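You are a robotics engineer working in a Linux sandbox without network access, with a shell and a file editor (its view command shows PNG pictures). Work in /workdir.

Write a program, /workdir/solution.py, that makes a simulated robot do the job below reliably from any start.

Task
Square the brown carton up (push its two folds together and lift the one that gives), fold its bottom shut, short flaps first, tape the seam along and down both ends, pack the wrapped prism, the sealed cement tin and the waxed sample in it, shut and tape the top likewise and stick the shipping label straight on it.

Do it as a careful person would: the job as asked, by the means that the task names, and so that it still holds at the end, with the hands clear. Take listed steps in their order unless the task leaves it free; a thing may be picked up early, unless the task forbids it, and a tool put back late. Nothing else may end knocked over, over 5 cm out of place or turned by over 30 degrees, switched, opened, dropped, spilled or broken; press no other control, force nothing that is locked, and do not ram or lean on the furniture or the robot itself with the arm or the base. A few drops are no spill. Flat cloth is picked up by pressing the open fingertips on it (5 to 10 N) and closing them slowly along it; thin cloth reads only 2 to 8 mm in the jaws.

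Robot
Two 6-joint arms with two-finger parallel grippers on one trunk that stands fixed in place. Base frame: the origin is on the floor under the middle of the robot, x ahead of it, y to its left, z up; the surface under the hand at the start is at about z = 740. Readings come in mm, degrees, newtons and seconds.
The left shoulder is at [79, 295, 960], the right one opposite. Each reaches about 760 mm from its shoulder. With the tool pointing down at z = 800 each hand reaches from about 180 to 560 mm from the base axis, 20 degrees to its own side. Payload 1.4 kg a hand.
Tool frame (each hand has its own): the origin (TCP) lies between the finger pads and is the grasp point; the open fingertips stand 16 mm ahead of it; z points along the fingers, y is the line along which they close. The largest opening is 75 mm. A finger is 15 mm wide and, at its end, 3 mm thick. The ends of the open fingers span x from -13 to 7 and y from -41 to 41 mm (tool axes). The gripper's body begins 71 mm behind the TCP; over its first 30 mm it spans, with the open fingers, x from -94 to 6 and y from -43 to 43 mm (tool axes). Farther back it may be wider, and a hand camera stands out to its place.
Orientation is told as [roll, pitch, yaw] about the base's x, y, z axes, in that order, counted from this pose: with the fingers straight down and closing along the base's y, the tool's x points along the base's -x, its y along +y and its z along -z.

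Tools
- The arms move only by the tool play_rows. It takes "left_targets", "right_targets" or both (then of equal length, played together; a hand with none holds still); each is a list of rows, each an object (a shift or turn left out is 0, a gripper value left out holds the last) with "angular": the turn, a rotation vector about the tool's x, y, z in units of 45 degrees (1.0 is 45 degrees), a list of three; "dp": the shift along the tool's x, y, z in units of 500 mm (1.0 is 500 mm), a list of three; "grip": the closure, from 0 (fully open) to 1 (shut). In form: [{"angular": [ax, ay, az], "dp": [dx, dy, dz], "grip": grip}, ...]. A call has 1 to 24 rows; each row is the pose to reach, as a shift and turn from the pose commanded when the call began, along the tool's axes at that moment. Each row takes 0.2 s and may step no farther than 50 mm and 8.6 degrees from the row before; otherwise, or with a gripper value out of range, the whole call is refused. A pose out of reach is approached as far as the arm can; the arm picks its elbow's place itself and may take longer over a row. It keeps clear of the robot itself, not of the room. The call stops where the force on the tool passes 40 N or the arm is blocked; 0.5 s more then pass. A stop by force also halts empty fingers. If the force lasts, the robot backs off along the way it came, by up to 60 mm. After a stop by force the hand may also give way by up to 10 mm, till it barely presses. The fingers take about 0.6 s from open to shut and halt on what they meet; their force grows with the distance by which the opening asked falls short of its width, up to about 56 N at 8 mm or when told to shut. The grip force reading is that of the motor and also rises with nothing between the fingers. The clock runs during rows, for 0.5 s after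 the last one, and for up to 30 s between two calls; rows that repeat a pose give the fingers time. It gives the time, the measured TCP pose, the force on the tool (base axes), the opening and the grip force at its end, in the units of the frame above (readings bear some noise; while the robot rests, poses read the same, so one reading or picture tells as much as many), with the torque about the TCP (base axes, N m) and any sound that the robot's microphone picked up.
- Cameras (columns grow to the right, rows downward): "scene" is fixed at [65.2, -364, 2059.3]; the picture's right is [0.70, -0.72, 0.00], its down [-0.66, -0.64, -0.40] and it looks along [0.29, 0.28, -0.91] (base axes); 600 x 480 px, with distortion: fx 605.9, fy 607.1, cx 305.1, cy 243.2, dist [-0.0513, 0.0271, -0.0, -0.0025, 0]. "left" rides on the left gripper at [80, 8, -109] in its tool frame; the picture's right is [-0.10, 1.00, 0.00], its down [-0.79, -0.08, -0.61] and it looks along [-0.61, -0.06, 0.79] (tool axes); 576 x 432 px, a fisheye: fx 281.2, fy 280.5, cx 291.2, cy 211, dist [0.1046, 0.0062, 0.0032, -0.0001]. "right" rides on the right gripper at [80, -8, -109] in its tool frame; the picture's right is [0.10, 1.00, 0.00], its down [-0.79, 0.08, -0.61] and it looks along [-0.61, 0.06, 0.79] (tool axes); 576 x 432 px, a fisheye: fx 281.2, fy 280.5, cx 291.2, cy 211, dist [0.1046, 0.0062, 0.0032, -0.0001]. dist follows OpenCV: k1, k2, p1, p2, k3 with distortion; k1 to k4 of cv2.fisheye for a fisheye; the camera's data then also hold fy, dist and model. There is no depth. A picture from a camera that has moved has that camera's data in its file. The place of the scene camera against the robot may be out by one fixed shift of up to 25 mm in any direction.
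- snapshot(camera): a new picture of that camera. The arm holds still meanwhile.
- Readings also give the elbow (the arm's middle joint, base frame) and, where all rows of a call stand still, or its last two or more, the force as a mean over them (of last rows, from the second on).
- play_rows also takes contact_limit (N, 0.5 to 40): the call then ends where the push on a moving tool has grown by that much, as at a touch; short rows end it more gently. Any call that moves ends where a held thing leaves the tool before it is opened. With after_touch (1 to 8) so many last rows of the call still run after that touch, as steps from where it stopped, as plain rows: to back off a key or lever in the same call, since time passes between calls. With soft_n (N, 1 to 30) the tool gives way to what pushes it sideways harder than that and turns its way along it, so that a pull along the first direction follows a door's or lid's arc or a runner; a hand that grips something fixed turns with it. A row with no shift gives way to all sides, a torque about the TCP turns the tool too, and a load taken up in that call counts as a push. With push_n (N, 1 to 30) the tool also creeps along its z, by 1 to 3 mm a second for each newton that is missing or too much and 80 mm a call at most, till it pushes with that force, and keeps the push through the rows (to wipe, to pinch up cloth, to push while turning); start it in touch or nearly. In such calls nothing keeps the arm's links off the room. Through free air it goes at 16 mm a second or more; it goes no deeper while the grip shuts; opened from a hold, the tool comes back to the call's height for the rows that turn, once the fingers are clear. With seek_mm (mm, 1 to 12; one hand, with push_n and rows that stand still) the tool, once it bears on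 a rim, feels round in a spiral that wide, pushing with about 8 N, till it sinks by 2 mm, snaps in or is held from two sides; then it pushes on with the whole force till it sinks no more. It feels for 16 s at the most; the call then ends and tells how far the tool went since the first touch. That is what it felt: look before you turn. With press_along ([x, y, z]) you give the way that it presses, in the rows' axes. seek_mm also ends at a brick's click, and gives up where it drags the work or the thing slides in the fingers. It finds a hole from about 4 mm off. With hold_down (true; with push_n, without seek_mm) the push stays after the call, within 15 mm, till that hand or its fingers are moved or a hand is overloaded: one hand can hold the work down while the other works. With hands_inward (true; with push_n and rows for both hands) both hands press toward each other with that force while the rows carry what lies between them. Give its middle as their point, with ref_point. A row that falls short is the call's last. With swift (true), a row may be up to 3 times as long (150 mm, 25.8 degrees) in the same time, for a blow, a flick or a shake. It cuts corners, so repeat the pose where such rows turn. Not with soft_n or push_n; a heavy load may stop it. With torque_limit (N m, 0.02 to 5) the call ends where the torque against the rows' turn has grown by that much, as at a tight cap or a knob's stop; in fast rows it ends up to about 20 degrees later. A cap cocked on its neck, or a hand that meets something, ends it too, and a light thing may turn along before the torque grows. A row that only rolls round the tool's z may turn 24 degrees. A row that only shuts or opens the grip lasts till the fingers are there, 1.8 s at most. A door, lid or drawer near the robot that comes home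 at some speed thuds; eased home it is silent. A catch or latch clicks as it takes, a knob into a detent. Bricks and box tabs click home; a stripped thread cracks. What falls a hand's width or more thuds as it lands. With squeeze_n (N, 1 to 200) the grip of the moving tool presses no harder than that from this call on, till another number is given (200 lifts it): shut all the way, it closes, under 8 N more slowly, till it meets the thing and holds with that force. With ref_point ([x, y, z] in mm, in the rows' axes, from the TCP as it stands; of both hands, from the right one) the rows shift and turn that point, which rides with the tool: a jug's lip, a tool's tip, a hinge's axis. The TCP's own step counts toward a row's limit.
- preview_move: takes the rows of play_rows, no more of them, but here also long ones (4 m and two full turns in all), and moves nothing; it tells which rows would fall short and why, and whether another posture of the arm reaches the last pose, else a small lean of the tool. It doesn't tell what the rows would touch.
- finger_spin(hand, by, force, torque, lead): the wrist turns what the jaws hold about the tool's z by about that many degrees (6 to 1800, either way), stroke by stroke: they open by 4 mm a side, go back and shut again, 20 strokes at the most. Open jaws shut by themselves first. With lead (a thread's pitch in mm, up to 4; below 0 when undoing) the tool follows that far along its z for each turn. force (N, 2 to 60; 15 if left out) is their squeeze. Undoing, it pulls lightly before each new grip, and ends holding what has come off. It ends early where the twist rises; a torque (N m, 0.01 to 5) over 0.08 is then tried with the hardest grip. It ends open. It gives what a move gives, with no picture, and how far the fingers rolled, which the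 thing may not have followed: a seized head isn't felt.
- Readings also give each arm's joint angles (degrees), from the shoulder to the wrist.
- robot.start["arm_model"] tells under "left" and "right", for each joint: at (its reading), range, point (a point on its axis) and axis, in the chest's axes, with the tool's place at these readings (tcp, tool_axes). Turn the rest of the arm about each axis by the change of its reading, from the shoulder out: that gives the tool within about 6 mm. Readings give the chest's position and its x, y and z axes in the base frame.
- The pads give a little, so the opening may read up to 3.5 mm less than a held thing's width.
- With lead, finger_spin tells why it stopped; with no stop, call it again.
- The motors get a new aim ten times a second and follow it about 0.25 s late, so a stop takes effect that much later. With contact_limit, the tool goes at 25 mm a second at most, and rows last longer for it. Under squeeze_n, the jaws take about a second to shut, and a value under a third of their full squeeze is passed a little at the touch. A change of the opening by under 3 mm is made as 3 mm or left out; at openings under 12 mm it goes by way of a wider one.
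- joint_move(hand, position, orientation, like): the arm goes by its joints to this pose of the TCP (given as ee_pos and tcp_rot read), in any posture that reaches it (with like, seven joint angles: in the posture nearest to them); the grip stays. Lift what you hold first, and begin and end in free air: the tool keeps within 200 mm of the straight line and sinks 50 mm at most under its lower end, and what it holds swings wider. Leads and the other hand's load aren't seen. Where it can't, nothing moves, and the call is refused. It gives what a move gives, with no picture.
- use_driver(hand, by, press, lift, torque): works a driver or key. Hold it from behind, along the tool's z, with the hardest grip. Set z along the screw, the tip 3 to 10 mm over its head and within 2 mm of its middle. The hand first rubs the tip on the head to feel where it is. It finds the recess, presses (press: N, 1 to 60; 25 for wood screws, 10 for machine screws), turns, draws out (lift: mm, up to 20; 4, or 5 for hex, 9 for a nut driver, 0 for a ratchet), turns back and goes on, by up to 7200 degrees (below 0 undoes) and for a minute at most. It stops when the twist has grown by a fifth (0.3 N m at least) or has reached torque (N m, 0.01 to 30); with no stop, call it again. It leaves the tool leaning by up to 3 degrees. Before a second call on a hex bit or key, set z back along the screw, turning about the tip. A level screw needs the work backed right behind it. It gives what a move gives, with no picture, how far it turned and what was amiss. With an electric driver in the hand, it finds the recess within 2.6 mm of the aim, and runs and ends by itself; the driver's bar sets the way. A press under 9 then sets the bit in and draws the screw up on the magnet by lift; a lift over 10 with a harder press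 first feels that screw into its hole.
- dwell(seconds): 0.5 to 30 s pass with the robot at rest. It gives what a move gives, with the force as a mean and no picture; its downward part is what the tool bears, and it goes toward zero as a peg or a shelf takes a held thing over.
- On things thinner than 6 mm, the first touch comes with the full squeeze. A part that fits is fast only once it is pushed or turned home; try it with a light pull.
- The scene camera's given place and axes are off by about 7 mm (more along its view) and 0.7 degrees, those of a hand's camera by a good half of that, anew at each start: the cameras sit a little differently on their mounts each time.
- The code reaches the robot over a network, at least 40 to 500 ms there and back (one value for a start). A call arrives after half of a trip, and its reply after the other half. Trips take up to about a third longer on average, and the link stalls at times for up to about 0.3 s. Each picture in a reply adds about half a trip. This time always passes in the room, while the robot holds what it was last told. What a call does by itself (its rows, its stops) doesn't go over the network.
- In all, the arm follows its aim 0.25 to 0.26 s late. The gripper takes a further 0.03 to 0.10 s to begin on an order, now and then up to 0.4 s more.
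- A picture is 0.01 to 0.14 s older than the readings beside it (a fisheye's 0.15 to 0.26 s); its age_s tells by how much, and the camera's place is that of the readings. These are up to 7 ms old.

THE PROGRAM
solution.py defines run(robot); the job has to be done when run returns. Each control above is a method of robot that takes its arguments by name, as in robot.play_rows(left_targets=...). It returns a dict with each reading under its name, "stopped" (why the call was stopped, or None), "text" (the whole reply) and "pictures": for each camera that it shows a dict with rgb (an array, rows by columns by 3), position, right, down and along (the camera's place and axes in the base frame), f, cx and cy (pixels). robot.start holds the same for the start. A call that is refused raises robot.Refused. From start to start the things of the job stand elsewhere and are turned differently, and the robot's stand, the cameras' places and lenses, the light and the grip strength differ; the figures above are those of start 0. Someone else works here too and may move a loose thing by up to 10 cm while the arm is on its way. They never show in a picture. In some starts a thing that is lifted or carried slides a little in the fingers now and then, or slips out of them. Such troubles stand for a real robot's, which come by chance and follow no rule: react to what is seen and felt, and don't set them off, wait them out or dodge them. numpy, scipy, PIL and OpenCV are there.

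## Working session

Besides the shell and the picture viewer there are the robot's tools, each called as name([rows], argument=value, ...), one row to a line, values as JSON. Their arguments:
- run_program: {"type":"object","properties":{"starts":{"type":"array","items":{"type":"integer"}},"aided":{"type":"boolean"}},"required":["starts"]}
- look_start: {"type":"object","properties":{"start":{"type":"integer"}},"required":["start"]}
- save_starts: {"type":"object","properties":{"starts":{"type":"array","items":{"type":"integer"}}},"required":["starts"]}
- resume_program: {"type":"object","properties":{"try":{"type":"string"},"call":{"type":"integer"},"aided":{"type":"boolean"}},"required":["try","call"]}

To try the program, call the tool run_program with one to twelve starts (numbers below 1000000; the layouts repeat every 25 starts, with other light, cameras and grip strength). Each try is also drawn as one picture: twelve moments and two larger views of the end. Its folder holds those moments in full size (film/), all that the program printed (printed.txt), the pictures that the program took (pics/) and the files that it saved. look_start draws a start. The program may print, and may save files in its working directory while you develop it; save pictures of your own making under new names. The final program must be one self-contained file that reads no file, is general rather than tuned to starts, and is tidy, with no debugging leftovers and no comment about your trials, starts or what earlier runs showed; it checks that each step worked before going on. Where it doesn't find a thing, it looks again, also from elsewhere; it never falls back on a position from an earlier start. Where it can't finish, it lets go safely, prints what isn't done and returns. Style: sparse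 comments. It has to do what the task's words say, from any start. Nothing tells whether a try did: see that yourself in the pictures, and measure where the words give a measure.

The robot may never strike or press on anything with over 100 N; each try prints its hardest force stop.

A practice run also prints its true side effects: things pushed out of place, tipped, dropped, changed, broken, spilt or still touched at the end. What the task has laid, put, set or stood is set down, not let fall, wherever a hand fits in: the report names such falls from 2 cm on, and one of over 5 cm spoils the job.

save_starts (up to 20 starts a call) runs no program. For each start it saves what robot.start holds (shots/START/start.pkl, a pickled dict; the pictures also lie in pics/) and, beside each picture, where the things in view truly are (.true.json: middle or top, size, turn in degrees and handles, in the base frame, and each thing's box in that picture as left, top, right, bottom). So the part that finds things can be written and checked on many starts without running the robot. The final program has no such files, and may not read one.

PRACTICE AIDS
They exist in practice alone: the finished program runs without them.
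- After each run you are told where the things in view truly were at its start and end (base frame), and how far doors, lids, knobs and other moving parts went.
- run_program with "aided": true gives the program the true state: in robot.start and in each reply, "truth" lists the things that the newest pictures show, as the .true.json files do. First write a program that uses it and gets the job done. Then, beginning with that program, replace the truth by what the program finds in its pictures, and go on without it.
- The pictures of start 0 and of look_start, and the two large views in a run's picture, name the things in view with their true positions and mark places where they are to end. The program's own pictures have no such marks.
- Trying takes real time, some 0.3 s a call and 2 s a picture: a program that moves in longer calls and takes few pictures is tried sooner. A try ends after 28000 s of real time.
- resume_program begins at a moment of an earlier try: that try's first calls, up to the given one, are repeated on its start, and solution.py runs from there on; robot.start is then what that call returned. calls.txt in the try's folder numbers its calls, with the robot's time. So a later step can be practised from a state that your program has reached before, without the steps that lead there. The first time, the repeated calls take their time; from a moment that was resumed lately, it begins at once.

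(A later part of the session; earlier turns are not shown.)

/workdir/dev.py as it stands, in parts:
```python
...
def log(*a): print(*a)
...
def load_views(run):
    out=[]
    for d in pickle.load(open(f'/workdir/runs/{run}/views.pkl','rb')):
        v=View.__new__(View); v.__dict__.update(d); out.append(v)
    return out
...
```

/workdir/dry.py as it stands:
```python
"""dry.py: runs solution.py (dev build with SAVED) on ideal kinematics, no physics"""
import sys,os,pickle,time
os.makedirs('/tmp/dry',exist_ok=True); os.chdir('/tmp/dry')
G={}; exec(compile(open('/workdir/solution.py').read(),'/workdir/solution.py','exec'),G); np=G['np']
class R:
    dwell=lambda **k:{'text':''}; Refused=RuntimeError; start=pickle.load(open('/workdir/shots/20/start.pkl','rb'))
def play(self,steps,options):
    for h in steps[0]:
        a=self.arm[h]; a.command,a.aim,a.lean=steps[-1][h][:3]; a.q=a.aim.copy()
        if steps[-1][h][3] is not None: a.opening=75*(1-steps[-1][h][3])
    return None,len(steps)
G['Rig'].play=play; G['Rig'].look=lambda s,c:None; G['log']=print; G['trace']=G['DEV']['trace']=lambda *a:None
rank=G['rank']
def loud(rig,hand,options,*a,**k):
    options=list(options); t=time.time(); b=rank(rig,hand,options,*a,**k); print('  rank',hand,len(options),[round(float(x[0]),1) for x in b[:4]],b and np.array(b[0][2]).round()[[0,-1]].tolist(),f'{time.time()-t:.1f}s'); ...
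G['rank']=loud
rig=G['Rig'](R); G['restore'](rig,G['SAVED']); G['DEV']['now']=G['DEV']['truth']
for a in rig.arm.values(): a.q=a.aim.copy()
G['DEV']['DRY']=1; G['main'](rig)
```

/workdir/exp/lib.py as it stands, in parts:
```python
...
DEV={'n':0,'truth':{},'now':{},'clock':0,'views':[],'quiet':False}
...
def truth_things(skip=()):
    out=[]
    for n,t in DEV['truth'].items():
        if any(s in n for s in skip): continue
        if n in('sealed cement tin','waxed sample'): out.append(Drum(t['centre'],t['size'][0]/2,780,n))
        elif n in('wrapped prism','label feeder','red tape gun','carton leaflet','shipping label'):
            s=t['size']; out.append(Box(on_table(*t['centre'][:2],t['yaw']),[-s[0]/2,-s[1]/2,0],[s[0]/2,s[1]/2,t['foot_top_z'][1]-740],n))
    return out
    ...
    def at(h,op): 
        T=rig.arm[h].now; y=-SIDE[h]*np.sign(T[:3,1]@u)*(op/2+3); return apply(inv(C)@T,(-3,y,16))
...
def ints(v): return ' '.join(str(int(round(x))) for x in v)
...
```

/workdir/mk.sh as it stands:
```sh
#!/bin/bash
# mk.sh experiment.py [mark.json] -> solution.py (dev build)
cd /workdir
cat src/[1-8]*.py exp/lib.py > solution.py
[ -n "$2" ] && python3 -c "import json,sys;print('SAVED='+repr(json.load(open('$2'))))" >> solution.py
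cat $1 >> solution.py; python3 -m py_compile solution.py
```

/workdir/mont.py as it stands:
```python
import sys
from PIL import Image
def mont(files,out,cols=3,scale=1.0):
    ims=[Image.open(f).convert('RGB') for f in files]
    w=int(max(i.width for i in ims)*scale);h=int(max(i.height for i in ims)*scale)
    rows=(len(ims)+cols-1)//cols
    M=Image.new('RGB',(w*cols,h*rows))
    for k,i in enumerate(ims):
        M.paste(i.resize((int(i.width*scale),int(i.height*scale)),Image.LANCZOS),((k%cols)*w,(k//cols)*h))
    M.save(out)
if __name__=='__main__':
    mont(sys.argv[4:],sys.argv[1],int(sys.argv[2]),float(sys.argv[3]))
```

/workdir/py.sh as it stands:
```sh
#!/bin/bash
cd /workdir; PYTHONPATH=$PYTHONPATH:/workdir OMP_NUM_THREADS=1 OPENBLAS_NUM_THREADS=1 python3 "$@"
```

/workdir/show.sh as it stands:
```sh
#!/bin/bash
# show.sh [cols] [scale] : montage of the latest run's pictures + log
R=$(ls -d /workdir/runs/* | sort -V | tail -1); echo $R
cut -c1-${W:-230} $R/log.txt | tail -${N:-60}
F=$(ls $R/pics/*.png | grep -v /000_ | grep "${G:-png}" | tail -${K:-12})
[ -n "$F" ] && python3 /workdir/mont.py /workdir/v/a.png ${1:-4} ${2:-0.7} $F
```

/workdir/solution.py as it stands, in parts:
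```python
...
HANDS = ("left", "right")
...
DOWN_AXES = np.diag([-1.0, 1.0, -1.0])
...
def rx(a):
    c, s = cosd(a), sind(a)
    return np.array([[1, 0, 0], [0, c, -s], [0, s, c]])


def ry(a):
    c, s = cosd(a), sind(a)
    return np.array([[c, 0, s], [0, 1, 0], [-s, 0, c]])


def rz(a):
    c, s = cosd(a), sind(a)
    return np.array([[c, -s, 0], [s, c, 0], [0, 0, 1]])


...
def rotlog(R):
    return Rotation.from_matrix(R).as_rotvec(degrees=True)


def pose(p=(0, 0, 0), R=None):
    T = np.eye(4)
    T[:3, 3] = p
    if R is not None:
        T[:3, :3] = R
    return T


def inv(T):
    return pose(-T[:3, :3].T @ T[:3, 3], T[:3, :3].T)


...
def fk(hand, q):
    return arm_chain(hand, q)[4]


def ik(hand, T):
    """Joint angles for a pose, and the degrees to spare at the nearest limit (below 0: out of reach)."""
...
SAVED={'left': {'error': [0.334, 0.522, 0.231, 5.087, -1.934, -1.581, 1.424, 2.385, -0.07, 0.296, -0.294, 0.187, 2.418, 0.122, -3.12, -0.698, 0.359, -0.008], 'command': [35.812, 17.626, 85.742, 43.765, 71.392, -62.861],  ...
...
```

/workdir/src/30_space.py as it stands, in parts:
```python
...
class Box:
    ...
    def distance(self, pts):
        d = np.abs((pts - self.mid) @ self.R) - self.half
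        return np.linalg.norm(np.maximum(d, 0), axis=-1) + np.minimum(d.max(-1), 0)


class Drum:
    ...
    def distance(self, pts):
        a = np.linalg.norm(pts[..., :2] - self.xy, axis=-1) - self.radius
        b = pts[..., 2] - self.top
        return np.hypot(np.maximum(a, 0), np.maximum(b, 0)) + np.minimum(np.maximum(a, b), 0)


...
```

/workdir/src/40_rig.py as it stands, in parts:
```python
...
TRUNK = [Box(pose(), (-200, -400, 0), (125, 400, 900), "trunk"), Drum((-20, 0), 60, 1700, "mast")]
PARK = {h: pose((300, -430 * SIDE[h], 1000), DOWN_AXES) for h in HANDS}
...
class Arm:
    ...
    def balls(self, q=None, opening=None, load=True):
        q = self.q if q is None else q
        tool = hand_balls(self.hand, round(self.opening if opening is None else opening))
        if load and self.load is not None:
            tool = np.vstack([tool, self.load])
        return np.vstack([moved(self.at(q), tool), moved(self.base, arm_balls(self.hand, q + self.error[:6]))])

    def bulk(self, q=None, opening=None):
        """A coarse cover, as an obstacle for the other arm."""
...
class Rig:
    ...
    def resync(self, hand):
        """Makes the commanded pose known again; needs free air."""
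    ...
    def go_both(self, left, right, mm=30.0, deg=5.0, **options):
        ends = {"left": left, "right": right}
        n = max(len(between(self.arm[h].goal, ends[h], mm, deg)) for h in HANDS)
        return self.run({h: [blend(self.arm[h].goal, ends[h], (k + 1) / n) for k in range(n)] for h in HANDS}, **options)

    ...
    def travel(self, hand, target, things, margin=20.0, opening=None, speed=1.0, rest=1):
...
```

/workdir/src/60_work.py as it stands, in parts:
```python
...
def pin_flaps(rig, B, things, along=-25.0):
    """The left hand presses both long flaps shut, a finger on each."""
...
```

View /workdir/v/a.png

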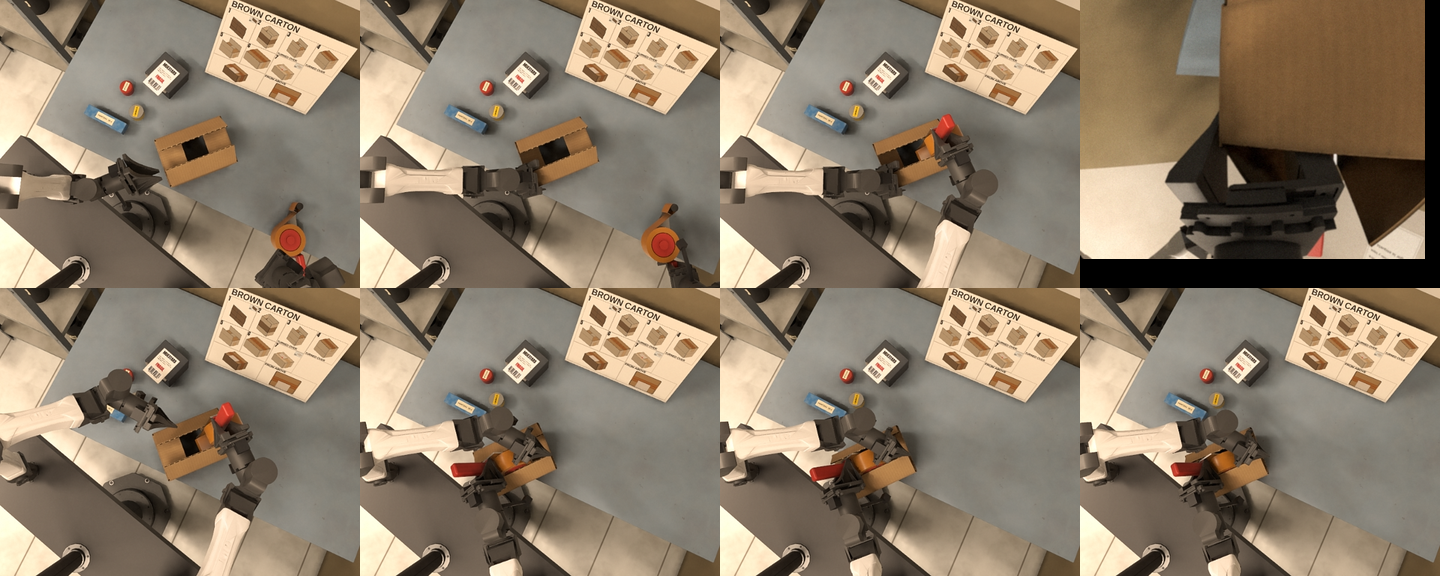

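```bash
cd /workdir && grep -h -o "would meet the [a-z' ]*" runs/*/log.txt | sort | uniq -c; grep -h "^137" runs/085_start20/log.txt | cut -c1-600; cat > exp/t1.py <<'EOF'
def main(rig):
    B=np.array(SAVED['B']); TH=truth_things(('gun',)); run=rig.run; a=rig.arm['left']
    def spy(paths,*x,**k):
        for p in paths['left']:
            if np.ndim(p)==1: b=a.balls(p); d=TRUNK[0].distance(b[:,:3])-b[:,3]; log(p,a.at(p)[:3,3],round(d.min()),b[d.argmin()])
        raise SystemExit
    rig.run=spy; pin_flaps(rig,B,TH)
EOF
./mk.sh exp/t1.py runs/085_start20/mark_gun.json && ./py.sh dry.py; cat > /tmp/a.py <<'EOF'
from dev import *
V=load_views('085_start20')
for v in V: print(v.n,v.joints['left'])
EOF
./py.sh /tmp/a.py | head -6
```

```text
     15 would meet the other arm
      1 would meet the robot's body
137 t294 l [282 -25 903] e[-52.6 -27.2 -15.5]/41.9 F[ 0 1 -1] o74.9 g0 ["left hand out of reach, approached as far as the arm can: row 10 (row 10: the arm would meet the robot's body; short by 24.0 mm and 6.0 degrees)"]
  rank left 9 [3.4] [[45.0, 31.0, 61.0, 48.0, 100.0, 14.0], [45.0, 31.0, 79.0, 31.0, 100.0, 14.0]] 0.0s
[ 64.4   4.2 160.8 -80.7 126.5  42.1] [314.3 -12.8 964.1] 43 [188.4   3.1 893.1  20. ]
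[ 64.4   4.2 160.8 -80.7 126.5  42.1] [314.3 -12.8 964.1] 43 [188.4   3.1 893.1  20. ]
[ 64.5   4.2 157.7 -73.3 125.4  40.3] [316.2 -22.2 952.7] 44 [189.4   2.8 885.9  20. ]
[ 64.6   4.2 154.7 -65.9 124.4  38.6] [317.2 -30.  942.1] 45 [189.9   3.8 880.4  20. ]
[ 64.6   4.2 151.6 -58.5 123.3  36.8] [317.5 -36.1 932.6] 45 [189.9   6.2 876.9  20. ]
[ 64.7   4.2 148.5 -51.1 122.2  35.1] [316.9 -40.5 924. ] 44 [189.5   9.8 875.2  20. ]
[ 64.8   4.2 145.4 -43.6 121.2  33.4] [315.6 -43.3 916.6] 44 [188.7  14.5 875.5  20. ]
[ 64.8   4.3 142.3 -36.2 120.1  31.6] [313.6 -44.5 910.5] 42 [187.5  20.2 877.8  20. ]
[ 64.9   4.3 139.3 -28.8 119.1  29.9] [310.8 -44.  905.6] 41 [186.   26.8 881.9  20. ]
[ 65.    4.3 136.2 -21.4 118.   28.2] [307.3 -42.1 902.1] 39 [184.3  34.3 888.1  20. ]
[ 65.    4.3 133.1 -14.  116.9  26.4] [303.1 -38.6 900. ] 37 [182.4  42.4 896.1  20. ]
[ 65.1   4.3 130.   -6.6 115.9  24.7] [298.3 -33.6 899.4] 36 [180.3  51.1 906.   20. ]
[ 65.2   4.3 126.9   0.8 114.8  22.9] [292.9 -27.3 900.3] 36 [178.2  60.4 917.6  20. ]
[ 65.2   4.4 123.9   8.2 113.7  21.2] [286.9 -19.7 902.7] 40 [175.9  70.  931.   20. ]
[ 65.2   4.4 123.9   8.2 113.7  21.2] [286.9 -19.7 902.7] 40 [175.9  70.  931.   20. ]
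[ 66.9   2.9 120.7   8.8 117.2  17.5] [293.2 -32.  932.9] 57 [183.3  61.8 950.1  20. ]
[ 68.5   1.4 117.5   9.3 120.7  13.8] [297.5 -42.3 964.7] 76 [189.3  54.7 971.1  20. ]
[ 70.1  -0.  114.4   9.9 124.2  10.1] [299.9 -50.2 997.9] 96 [193.8  49.1 994.   20. ]
[ 71.8  -1.5 111.2  10.5 127.6   6.4] [ 300.6  -55.5 1031.9] 118 [ 196.7   45.2 1018.3   20. ]
[ 73.4  -3.  108.1  11.  131.1   2.7] [ 299.7  -58.  1066.6] 141 [ 198.    43.4 1043.7   20. ]
[ 75.1  -4.4 104.9  11.6 134.6  -1. ] [ 297.3  -57.5 1101.5] 146 [  86.3  295.1 1089.7   44. ]
[ 75.1  -4.4 104.9  11.6 134.6  -1. ] [ 297.3  -57.5 1101.5] 146 [  86.3  295.1 1089.7   44. ]
[ 70.1   1.5  97.6  17.6 128.8   1.5] [ 323.2  -67.1 1089.7] 146 [  91.8  282.4 1089.9   44. ]
[ 65.2   7.5  90.2  23.7 123.    3.9] [ 349.8  -72.1 1075.5] 145 [  99.5  270.8 1088.7   44. ]
[ 60.2  13.5  82.9  29.7 117.1   6.3] [ 376.2  -72.2 1059.4] 142 [ 109.2  260.6 1086.1   44. ]
[ 55.3  19.4  75.5  35.8 111.3   8.7] [ 401.8  -67.7 1042.2] 138 [ 120.4  252.2 1082.1   44. ]
[ 50.4  25.4  68.2  41.8 105.5  11.2] [ 425.9  -58.8 1024.5] 133 [ 133.   245.8 1076.7   44. ]
[45.4 31.4 60.8 47.8 99.7 13.6] [ 447.9  -46.  1006.8] 127 [ 146.4  241.7 1070.1   44. ]
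116 [ 36.1  19.5  87.1  42.2  72.4 -61.9]
122 [ 18.8   9.8 145.1 -70.9  18.8   2. ]
124 [ 18.8   9.9 145.1 -71.   19.    2. ]
132 [ 60.4   9.1 156.6 -81.2 122.6  41.6]
141 [ 54.3  17.  121.9 -23.8  95.6  12. ]
148 [ 54.6  17.2 121.8 -23.3  95.8  11.6]
```

```bash
cd /workdir && cat > exp/e29.py <<'EOF'
def main(rig):
    DEV['quiet']=True
    for h in HANDS: rig.resync(h)
    rig.go_both(PARK['left'],PARK['right'],mm=40)
    def probe(h,path,things,say=False):
        a=rig.arm[h]; O=inv(fk(h,a.command)); rows=[{'dp':((O@T)[:3,3]/500).tolist(),'angular':(rotlog((O@T)[:3,:3])/45).tolist()} for T in path]
        r=rig.robot.preview_move(**{h+'_targets':rows}); t=r['text']
        if say: log(t[:700])
        m=re.search(r'row (\d+): ([^;]*)',t)
        if not m: return log('  none',t[:100])
        k=int(m[1])-1; b=a.balls(ik(h,path[k])[0]); d=np.min([x.distance(b[:,:3])-b[:,3] for x in things],0)
        log('  row',k,m[2][-22:],'room',round(d.min()),ints(b[d.argmin()]))
    say=True
    for y in (200,0):
        for z in (700,780,840,900):
            R=rz(-40*(y==0))@ry(-30)@DOWN_AXES
            log(y,z); probe('left',[pose((x,y,z),R) for x in range(360,120,-10)],TRUNK,say); say=False
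    rig.travel('right',pose((400,-100,1000),rz(30)@DOWN_AXES),[]); obs=[rig.arm['right'].bulk(rig.arm['right'].command)]
    for R,x,z in ((DOWN_AXES,400,1000),(rx(-60)@DOWN_AXES,400,1000),(rx(-60)@DOWN_AXES,400,1100),(rx(-60)@DOWN_AXES,300,1100),(rx(-80)@DOWN_AXES,380,1200),(rx(-80)@DOWN_AXES,280,1250)):
        log('arms',x,z); probe('left',[pose((x,y,z),R) for y in range(90,-150,-10)],obs)
EOF
./mk.sh exp/e29.py
```

```text
(no output)
```

run_program(starts=[20], aided=true)

```text
start 20: the program ran to its end; ended at 5 s after 11 calls; force stops 0; side effects: none; picture: runs/086_start20/film.png
truly, at the start (base frame, mm): brown carton middle [463.0, -23.0, 742.0], turned -74.0 degrees; wrapped prism middle [385.0, 274.0, 760.0], turned -79.0 degrees; brown carton inside top [420.0, -35.0, 818.0], turned -74.0 degrees; sealed cement tin middle [476.0, 202.0, 760.0], turned -155.0 degrees; waxed sample middle [526.0, 292.0, 760.0], turned -165.0 degrees; shipping label middle [624.0, 200.0, 815.0], turned -95.0 degrees; brown carton left bottom flap middle [371.0, -13.0, 748.0], turned to 0.0 degrees (shut 90.0, open 0.0); brown carton front bottom flap middle [377.0, -48.0, 742.0], turned to 0.0 degrees (shut 90.0, open 0.0); brown carton left wall middle [453.0, 11.0, 748.0], turned to 2.0 degrees (shut 90.0, open 0.0); brown carton back bottom flap middle [419.0, -191.0, 751.0], turned to 0.0 degrees (shut 90.0, open 0.0); brown carton back wall middle [505.0, -167.0, 751.0], turned to 178.0 degrees (shut 90.0, open 0.0); brown carton left top flap middle [534.0, 35.0, 748.0], turned to 0.0 degrees (shut 90.0, open 0.0); brown carton front top flap middle [548.0, 2.0, 742.0], turned to 0.0 degrees (shut 90.0, open 0.0); label feeder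 middle [650.0, 198.0, 777.0], turned -95.0 degrees; brown carton back top flap middle [590.0, -142.0, 751.0], turned to 0.0 degrees (shut 90.0, open 0.0)
truly, at the end (base frame, mm): brown carton middle [463.0, -23.0, 742.0], turned -74.0 degrees; wrapped prism middle [385.0, 274.0, 760.0], turned -79.0 degrees; brown carton inside top [420.0, -35.0, 818.0], turned -74.0 degrees; sealed cement tin middle [476.0, 202.0, 760.0], turned -155.0 degrees; waxed sample middle [526.0, 292.0, 760.0], turned -165.0 degrees; shipping label middle [624.0, 200.0, 815.0], turned -95.0 degrees; brown carton right bottom flap middle [433.0, -224.0, 744.0], turned to -0.0 degrees (shut 90.0, open 0.0); brown carton back bottom flap middle [419.0, -191.0, 751.0], turned to 0.0 degrees (shut 90.0, open 0.0); brown carton back wall middle [505.0, -167.0, 751.0], turned to 178.0 degrees (shut 90.0, open 0.0)
truly, parts that move: brown carton left bottom flap turns from 90 (shut) to 0 (open) degrees: 0 at the start, 0 to 0 on the way, 0 at the end; brown carton front bottom flap turns from 90 (shut) to 0 (open) degrees: 0 at the start, 0 to 0 on the way, 0 at the end; brown carton left wall turns from 90 (shut) to 0 (open) degrees: 2 at the start, 2 to 2 on the way, 2 at the end; brown carton back bottom flap turns from 90 (shut) to 0 (open) degrees: 0 at the start, 0 to 0 on the way, 0 at the end; brown carton back wall turns from 90 (shut) to 0 (open) degrees: 178 at the start, 178 to 178 on the way, 178 at the end; brown carton left top flap turns from 90 (shut) to 0 (open) degrees: 0 at the start, 0 to 0 on the way, 0 at the end; brown carton front top flap turns from 90 (shut) to 0 (open) degrees: 0 at the start, 0 to 0 on the way, 0 at the end; brown carton back top flap turns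 from 90 (shut) to 0 (open) degrees: 0 at the start, 0 to 0 on the way, 0 at the end
```

```bash
cd /workdir && G=xx W=700 ./show.sh
```

```text
/workdir/runs/086_start20
200 700
left hand would fall short: row 12, 13, 14, 15, 16, 17, 18, 19, 20, 21, 22, 23, 24 (row 12: the arm would meet the robot's body; short by 9.0 mm and 0.0 degrees; no clear posture reaches the last pose from here)
  row 11  meet the robot's body room -28 117 208 758 20
200 780
  row 5  meet the robot's body room 32 177 208 838 20
200 840
  row 15  meet the robot's body room -22 77 208 898 20
200 900
  row 22  meet the robot's body room 6 131 162 902 0
0 700
  row 13  meet the robot's body room -12 133 92 758 20
0 780
  row 9  meet the robot's body room 28 173 92 838 20
0 840
  row 16  meet the robot's body room -22 103 92 898 20
0 900
  none every row is in reach
Traceback (most recent call last):
  File "solution.py", line 1458, in run
    try: main(rig)
         ~~~~^^^^^
  File "solution.py", line 1602, in main
    rig.travel('right',pose((400,-100,1000),rz(30)@DOWN_AXES),[]); obs=[rig.arm['right'].bulk(rig.arm['right'].command)]
    ~~~~~~~~~~^^^^^^^^^^^^^^^^^^^^^^^^^^^^^^^^^^^^^^^^^^^^^^^^^^^
  File "solution.py", line 698, in travel
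    raise Trouble(f"no free way for the {hand} hand")
<run_path>.Trouble: no free way for the right hand
```

```bash
cd /workdir && wc -l src/* exp/lib.py && ls runs | tail -5
```

```text
  193 src/10_geom.py
   66 src/20_cam.py
   81 src/30_space.py
  370 src/40_rig.py
   70 src/45_choice.py
  166 src/50_sight.py
  353 src/60_work.py
  101 src/70_tape.py
  184 exp/lib.py
 1584 total
082_start20
083_start20
084_start20
085_start20
086_start20
```

```bash
cd /workdir && cat src/10_geom.py src/20_cam.py src/30_space.py
```

```text
import functools
import math
import re

import cv2
import numpy as np
from scipy.optimize import least_squares
from scipy.spatial.transform import Rotation

HANDS = ("left", "right")
SIDE = {"left": -1.0, "right": 1.0}
TABLE = 740.0
UP = np.array([0.0, 0.0, 1.0])
DOWN_AXES = np.diag([-1.0, 1.0, -1.0])
LEVEL_AXES = np.array([[0.0, 0, 1], [0, 1, 0], [-1, 0, 0]])
JOINT_LOW = np.array([-148.0, -88, 15, -88, 2, -118])
JOINT_HIGH = np.array([173.0, 118, 175, 88, 178, 118])
UPPER_ARM, FOREARM, FORE_BEND = 264.0, math.hypot(245, 60), math.degrees(math.atan2(60, 245))
WRIST_LINK = 74.0
TCP_FROM_WRIST = np.array([44.0, 0.0, 166.3])


def vec(*a):
    return np.array(a, float)


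def unit(v):
    v = np.asarray(v, float)
    return v / np.linalg.norm(v)


def norm(v):
    return float(np.linalg.norm(v))


def limited(v, most):
    return v * min(1, most / (norm(v) + 1e-9))


def sind(a):
    return math.sin(math.radians(a))


def cosd(a):
    return math.cos(math.radians(a))


def atan2d(y, x):
    return math.degrees(math.atan2(y, x))


def wrap(a, period=360.0):
    return (a + period / 2) % period - period / 2


def rx(a):
    c, s = cosd(a), sind(a)
    return np.array([[1, 0, 0], [0, c, -s], [0, s, c]])


def ry(a):
    c, s = cosd(a), sind(a)
    return np.array([[c, 0, s], [0, 1, 0], [-s, 0, c]])


def rz(a):
    c, s = cosd(a), sind(a)
    return np.array([[c, -s, 0], [s, c, 0], [0, 0, 1]])


def rotvec(r):
    return cv2.Rodrigues(np.radians(np.asarray(r, float)))[0]


def rotlog(R):
    return Rotation.from_matrix(R).as_rotvec(degrees=True)


def pose(p=(0, 0, 0), R=None):
    T = np.eye(4)
    T[:3, 3] = p
    if R is not None:
        T[:3, :3] = R
    return T


def inv(T):
    return pose(-T[:3, :3].T @ T[:3, 3], T[:3, :3].T)


def apply(T, pts):
    return np.asarray(pts, float) @ T[:3, :3].T + T[:3, 3]


def shifted(T, d):
    return pose(T[:3, 3] + d, T[:3, :3])


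def turned(T, R, about):
    about = np.asarray(about, float)
    return pose(about + R @ (T[:3, 3] - about), R @ T[:3, :3])


def axes(z, x=None, y=None):
    """Rotation whose z is given and whose x (or y) lies nearest to the given one."""
    z = unit(z)
    if x is None:
        x = np.cross(y, z)
    x = unit(np.asarray(x, float) - z * np.dot(x, z))
    return np.column_stack([x, np.cross(z, x), z])


def place(point, R, at=(0, 0, 0)):
    """Pose with axes R that brings its own point `at` to `point`."""
    return pose(np.asarray(point, float) - R @ np.asarray(at, float), R)


def blend(A, B, t):
    R = A[:3, :3] @ rotvec(t * rotlog(A[:3, :3].T @ B[:3, :3]))
    return pose(A[:3, 3] + t * (B[:3, 3] - A[:3, 3]), R)


def gap(A, B):
    return norm(A[:3, 3] - B[:3, 3]), norm(rotlog(A[:3, :3].T @ B[:3, :3]))


def arm_base(hand):
    return vec(60, -300 * SIDE[hand], 960)


def arm_chain(hand, q):
    """Shoulder, elbow, wrist pitch point, wrist centre and the TCP's pose."""
    s = SIDE[hand]
    Y = rz(s * q[0])
    shoulder = arm_base(hand) + Y @ vec(20, 0, 0)
    elbow = shoulder + Y @ ry(q[1]) @ vec(0, 0, UPPER_ARM)
    pitch = elbow + Y @ ry(q[1] + q[2] - 90) @ vec(245, 0, 60)
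    P = Y @ ry(q[1] + q[2] + q[3] - 90)
    wrist = pitch + P[:, 0] * WRIST_LINK
    R = P @ rz(-s * (q[4] - 90)) @ rx(s * q[5]) @ LEVEL_AXES
    return shoulder, elbow, pitch, wrist, pose(wrist + R @ TCP_FROM_WRIST, R)


def fk(hand, q):
    return arm_chain(hand, q)[4]


def ik(hand, T):
    """Joint angles for a pose, and the degrees to spare at the nearest limit (below 0: out of reach)."""
    s = SIDE[hand]
    R = T[:3, :3]
    w = T[:3, 3] - R @ TCP_FROM_WRIST - arm_base(hand)
    yaw = atan2d(w[1], w[0])
    M = rz(-yaw) @ R @ LEVEL_AXES.T
    swing = math.degrees(math.asin(max(-1.0, min(1.0, M[1, 0]))))
    pitch = wrap(atan2d(-M[2, 0], M[0, 0]) - 45) + 45
    roll = atan2d(-M[1, 2], M[1, 1])
    r = math.hypot(w[0], w[1]) - 20 - WRIST_LINK * cosd(pitch)
    z = w[2] + WRIST_LINK * sind(pitch)
    d = math.hypot(r, z)
    c = (d * d - UPPER_ARM ** 2 - FOREARM ** 2) / (2 * UPPER_ARM * FOREARM)
    bend = math.degrees(math.acos(max(-1.0, min(1.0, c))))
    lean = atan2d(r, z) - atan2d(FOREARM * sind(bend), UPPER_ARM + FOREARM * cosd(bend))
    elbow = bend + FORE_BEND
    q = vec(s * yaw, lean, elbow, pitch + 90 - lean - elbow, 90 - s * swing, s * roll)
    spare = min((q - JOINT_LOW).min(), (JOINT_HIGH - q).min())
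    if c > 1:
        spare = min(spare, UPPER_ARM + FOREARM - d - 1)
    return q, spare


def read_pose(reply, hand):
    r = reply[hand + "_tcp_rot"]
    return pose(reply[hand + "_ee_pos"], rz(r[2]) @ ry(r[1]) @ rx(r[0]) @ DOWN_AXES)


def read_joints(reply, hand):
    return np.delete(np.array(reply[hand + "_joint angles"], float), 2)


def told_angles(R):
    return Rotation.from_matrix(R @ DOWN_AXES).as_euler("xyz", degrees=True)


def jacobian(hand, q):
    """Motion of the TCP (m, rad) for a radian of each joint."""
    shoulder, elbow, pitch, wrist, T = arm_chain(hand, q)
    s = SIDE[hand]
    across = rz(s * q[0])[:, 1]
    over = np.cross(wrist - pitch, across) / WRIST_LINK
    points = np.array([arm_base(hand), shoulder, elbow, pitch, wrist, wrist])
    turns = np.array([s * UP, across, across, across, -s * over, s * T[:3, 2]])
    return np.vstack([np.cross(turns, T[:3, 3] - points).T / 1000, turns.T])


class View:
    """One picture with its camera."""

    def __init__(self, pic):
        self.rgb = np.ascontiguousarray(pic["rgb"])
        R = np.column_stack([pic["right"], pic["down"], pic["along"]])
        self.told = pose(pic["position"], Rotation.from_matrix(R).as_matrix())
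        self.T = self.told.copy()
        self.f = vec(pic["f"], pic.get("fy", pic["f"]))
        self.c = vec(pic["cx"], pic["cy"])
        self.k = np.zeros(5)
        self.k[:len(pic.get("dist", []))] = pic.get("dist", [])
        self.fisheye = pic.get("model") == "fisheye"
        self.h, self.w = self.rgb.shape[:2]

    def project(self, pts, T=None):
        T = self.T if T is None else T
        p = (np.asarray(pts, float) - T[:3, 3]) @ T[:3, :3]
        x, y, z = p[..., 0], p[..., 1], p[..., 2]
        k = self.k
        if self.fisheye:
            r = np.hypot(x, y) + 1e-9
            t = np.arctan2(r, z)
            t2 = t * t
            s = t * (1 + t2 * (k[0] + t2 * (k[1] + t2 * (k[2] + t2 * k[3])))) / r
            return np.stack([x * s, y * s], -1) * self.f + self.c
        z = np.maximum(z, 1.0)
        x, y = x / z, y / z
        r2 = np.minimum(x * x + y * y, 2.0)
        s = 1 + r2 * (k[0] + r2 * (k[1] + r2 * k[4]))
        u = x * s + 2 * k[2] * x * y + k[3] * (r2 + 2 * x * x)
        v = y * s + k[2] * (r2 + 2 * y * y) + 2 * k[3] * x * y
        return np.stack([u, v], -1) * self.f + self.c

    def rays(self, px):
        d = ((np.asarray(px, float) - self.c) / self.f).reshape(-1, 1, 2)
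        if self.fisheye:
            d = d[:, 0]
            r = np.hypot(d[:, 0], d[:, 1]) + 1e-9
            t, k = r.copy(), self.k
            for _ in range(12):
                t2 = t * t
                t = 0.5 * t + 0.5 * r / (1 + t2 * (k[0] + t2 * (k[1] + t2 * (k[2] + t2 * k[3]))))
            v = np.column_stack([d * (np.sin(t) / r)[:, None], np.cos(t)])
        else:
            v = np.column_stack([cv2.undistortPoints(d, np.eye(3), self.k)[:, 0], np.ones(len(d))])
            v /= np.linalg.norm(v, axis=1)[:, None]
        return (v @ self.T[:3, :3].T).reshape(np.shape(px)[:-1] + (3,))

    def on_level(self, px, z):
        v, o = self.rays(px), self.T[:3, 3]
        return o + v * ((z - o[2]) / np.minimum(v[..., 2], -1e-3))[..., None]

    def inside(self, px, margin=0):
        px = np.asarray(px)
        return ((px[..., 0] >= margin) & (px[..., 0] <= self.w - 1 - margin)
                & (px[..., 1] >= margin) & (px[..., 1] <= self.h - 1 - margin))

    def sample(self, px, image=None):
        px = np.asarray(px, np.float32)
        flat = px.reshape(-1, px.shape[-2], 2)
        image = self.rgb if image is None else image
        out = cv2.remap(image, flat, None, cv2.INTER_LINEAR)
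        return out.reshape(px.shape[:-1] + image.shape[2:])


# Finger cross-sections in tool axes: z, x from, x to, thickness.
FINGER = [(16, -11, 5, 3), (6, -14, 7, 5), (-6, -19, 7, 9), (-20, -28, 8, 14), (-33, -41, 9, 20),
          (-45, -58, 11, 26), (-55, -80, 13, 33), (-66, -80, 14, 33)]
SHUT_FINGERS = np.array([(max(x, -14), side * thick, z) for a, b in zip(FINGER[:5], FINGER[1:]) for z, *ends, thick in np.linspace(a, b, 8)
                         for x in ends for side in (-1, 1)])
TIP = vec(-3, 0, 16)
CAMERA_AT = {h: vec(80, -8 * SIDE[h], -109) for h in HANDS}


@functools.lru_cache(maxsize=None)
def hand_balls(hand, opening):
    """Balls (x, y, z, radius) that cover a gripper, in tool axes."""
    balls = []
    for z, x0, x1, thick in FINGER:
        for side in (-1, 1):
            for x in np.linspace(x0, x1, 2 + int((x1 - x0) / 25)):
                balls.append((x, side * opening / 2, z, 0))
                balls.append((x, side * (opening / 2 + thick * (1 if x > -50 else 0.5)), z, 0))
    balls += [(x, y, -76, 7) for x in (-87, -65, -44, -22, -1) for y in (-38, -13, 13, 38)]
    balls += [(-80, y, -95, 13) for y in (-12, 12)]
    balls += [(-44, 0, z, 31) for z in (-105, -125, -145, -166, -180)]
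    balls += [(x, CAMERA_AT[hand][1], -120, 8) for x in (-5, 15, 35, 55)]
    balls.append((*(CAMERA_AT[hand] + vec(6, 0, -8)), 20))
    return np.array(balls, float)


def arm_balls(hand, q):
    """Balls that cover the wrist and the links, in the base frame."""
    shoulder, elbow, pitch, wrist, _ = arm_chain(hand, q)
    across = rz(SIDE[hand] * q[0])[:, 1]
    ahead = (wrist - pitch) / WRIST_LINK
    over = np.cross(ahead, across)
    balls = [(*(wrist + over * 45), 34), (*(wrist + over * 65), 32), (*(wrist + over * 45 - ahead * 35), 34)]
    balls += [(*(pitch + across * s), 36) for s in (-14, 14)]
    crook = elbow + ry_about(across, q[1] + q[2] - 90) @ UP * 60
    balls += [(*(crook + (pitch - crook) * t), 34) for t in np.linspace(0, 0.86, 7)]
    balls += [(*(shoulder + (elbow - shoulder) * t), 44) for t in (0.5, 0.75, 1.0)]
    return np.array(balls)


def ry_about(axis, angle):
    return rotvec(axis * angle)


class Box:
    def __init__(self, T, low, high, name=""):
        low, high = np.asarray(low, float), np.asarray(high, float)
        self.R, self.mid, self.half = T[:3, :3], apply(T, (low + high) / 2), np.abs(high - low) / 2
        self.name = name

    def distance(self, pts):
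        d = np.abs((pts - self.mid) @ self.R) - self.half
        return np.linalg.norm(np.maximum(d, 0), axis=-1) + np.minimum(d.max(-1), 0)


class Drum:
    def __init__(self, xy, radius, top, name=""):
        self.xy, self.radius, self.top, self.name = np.asarray(xy, float)[:2], radius, top, name

    def distance(self, pts):
        a = np.linalg.norm(pts[..., :2] - self.xy, axis=-1) - self.radius
        b = pts[..., 2] - self.top
        return np.hypot(np.maximum(a, 0), np.maximum(b, 0)) + np.minimum(np.maximum(a, b), 0)


class Balls:
    def __init__(self, balls, name=""):
        self.balls, self.name = balls, name

    def distance(self, pts):
        return (np.linalg.norm(pts[..., None, :] - self.balls[:, :3], axis=-1) - self.balls[:, 3]).min(-1)


def moved(T, balls):
    return np.column_stack([apply(T, balls[:, :3]), balls[:, 3]])


def room(balls, things):
    return min([float((t.distance(balls[:, :3]) - balls[:, 3]).min()) for t in things] + [999.0])
```

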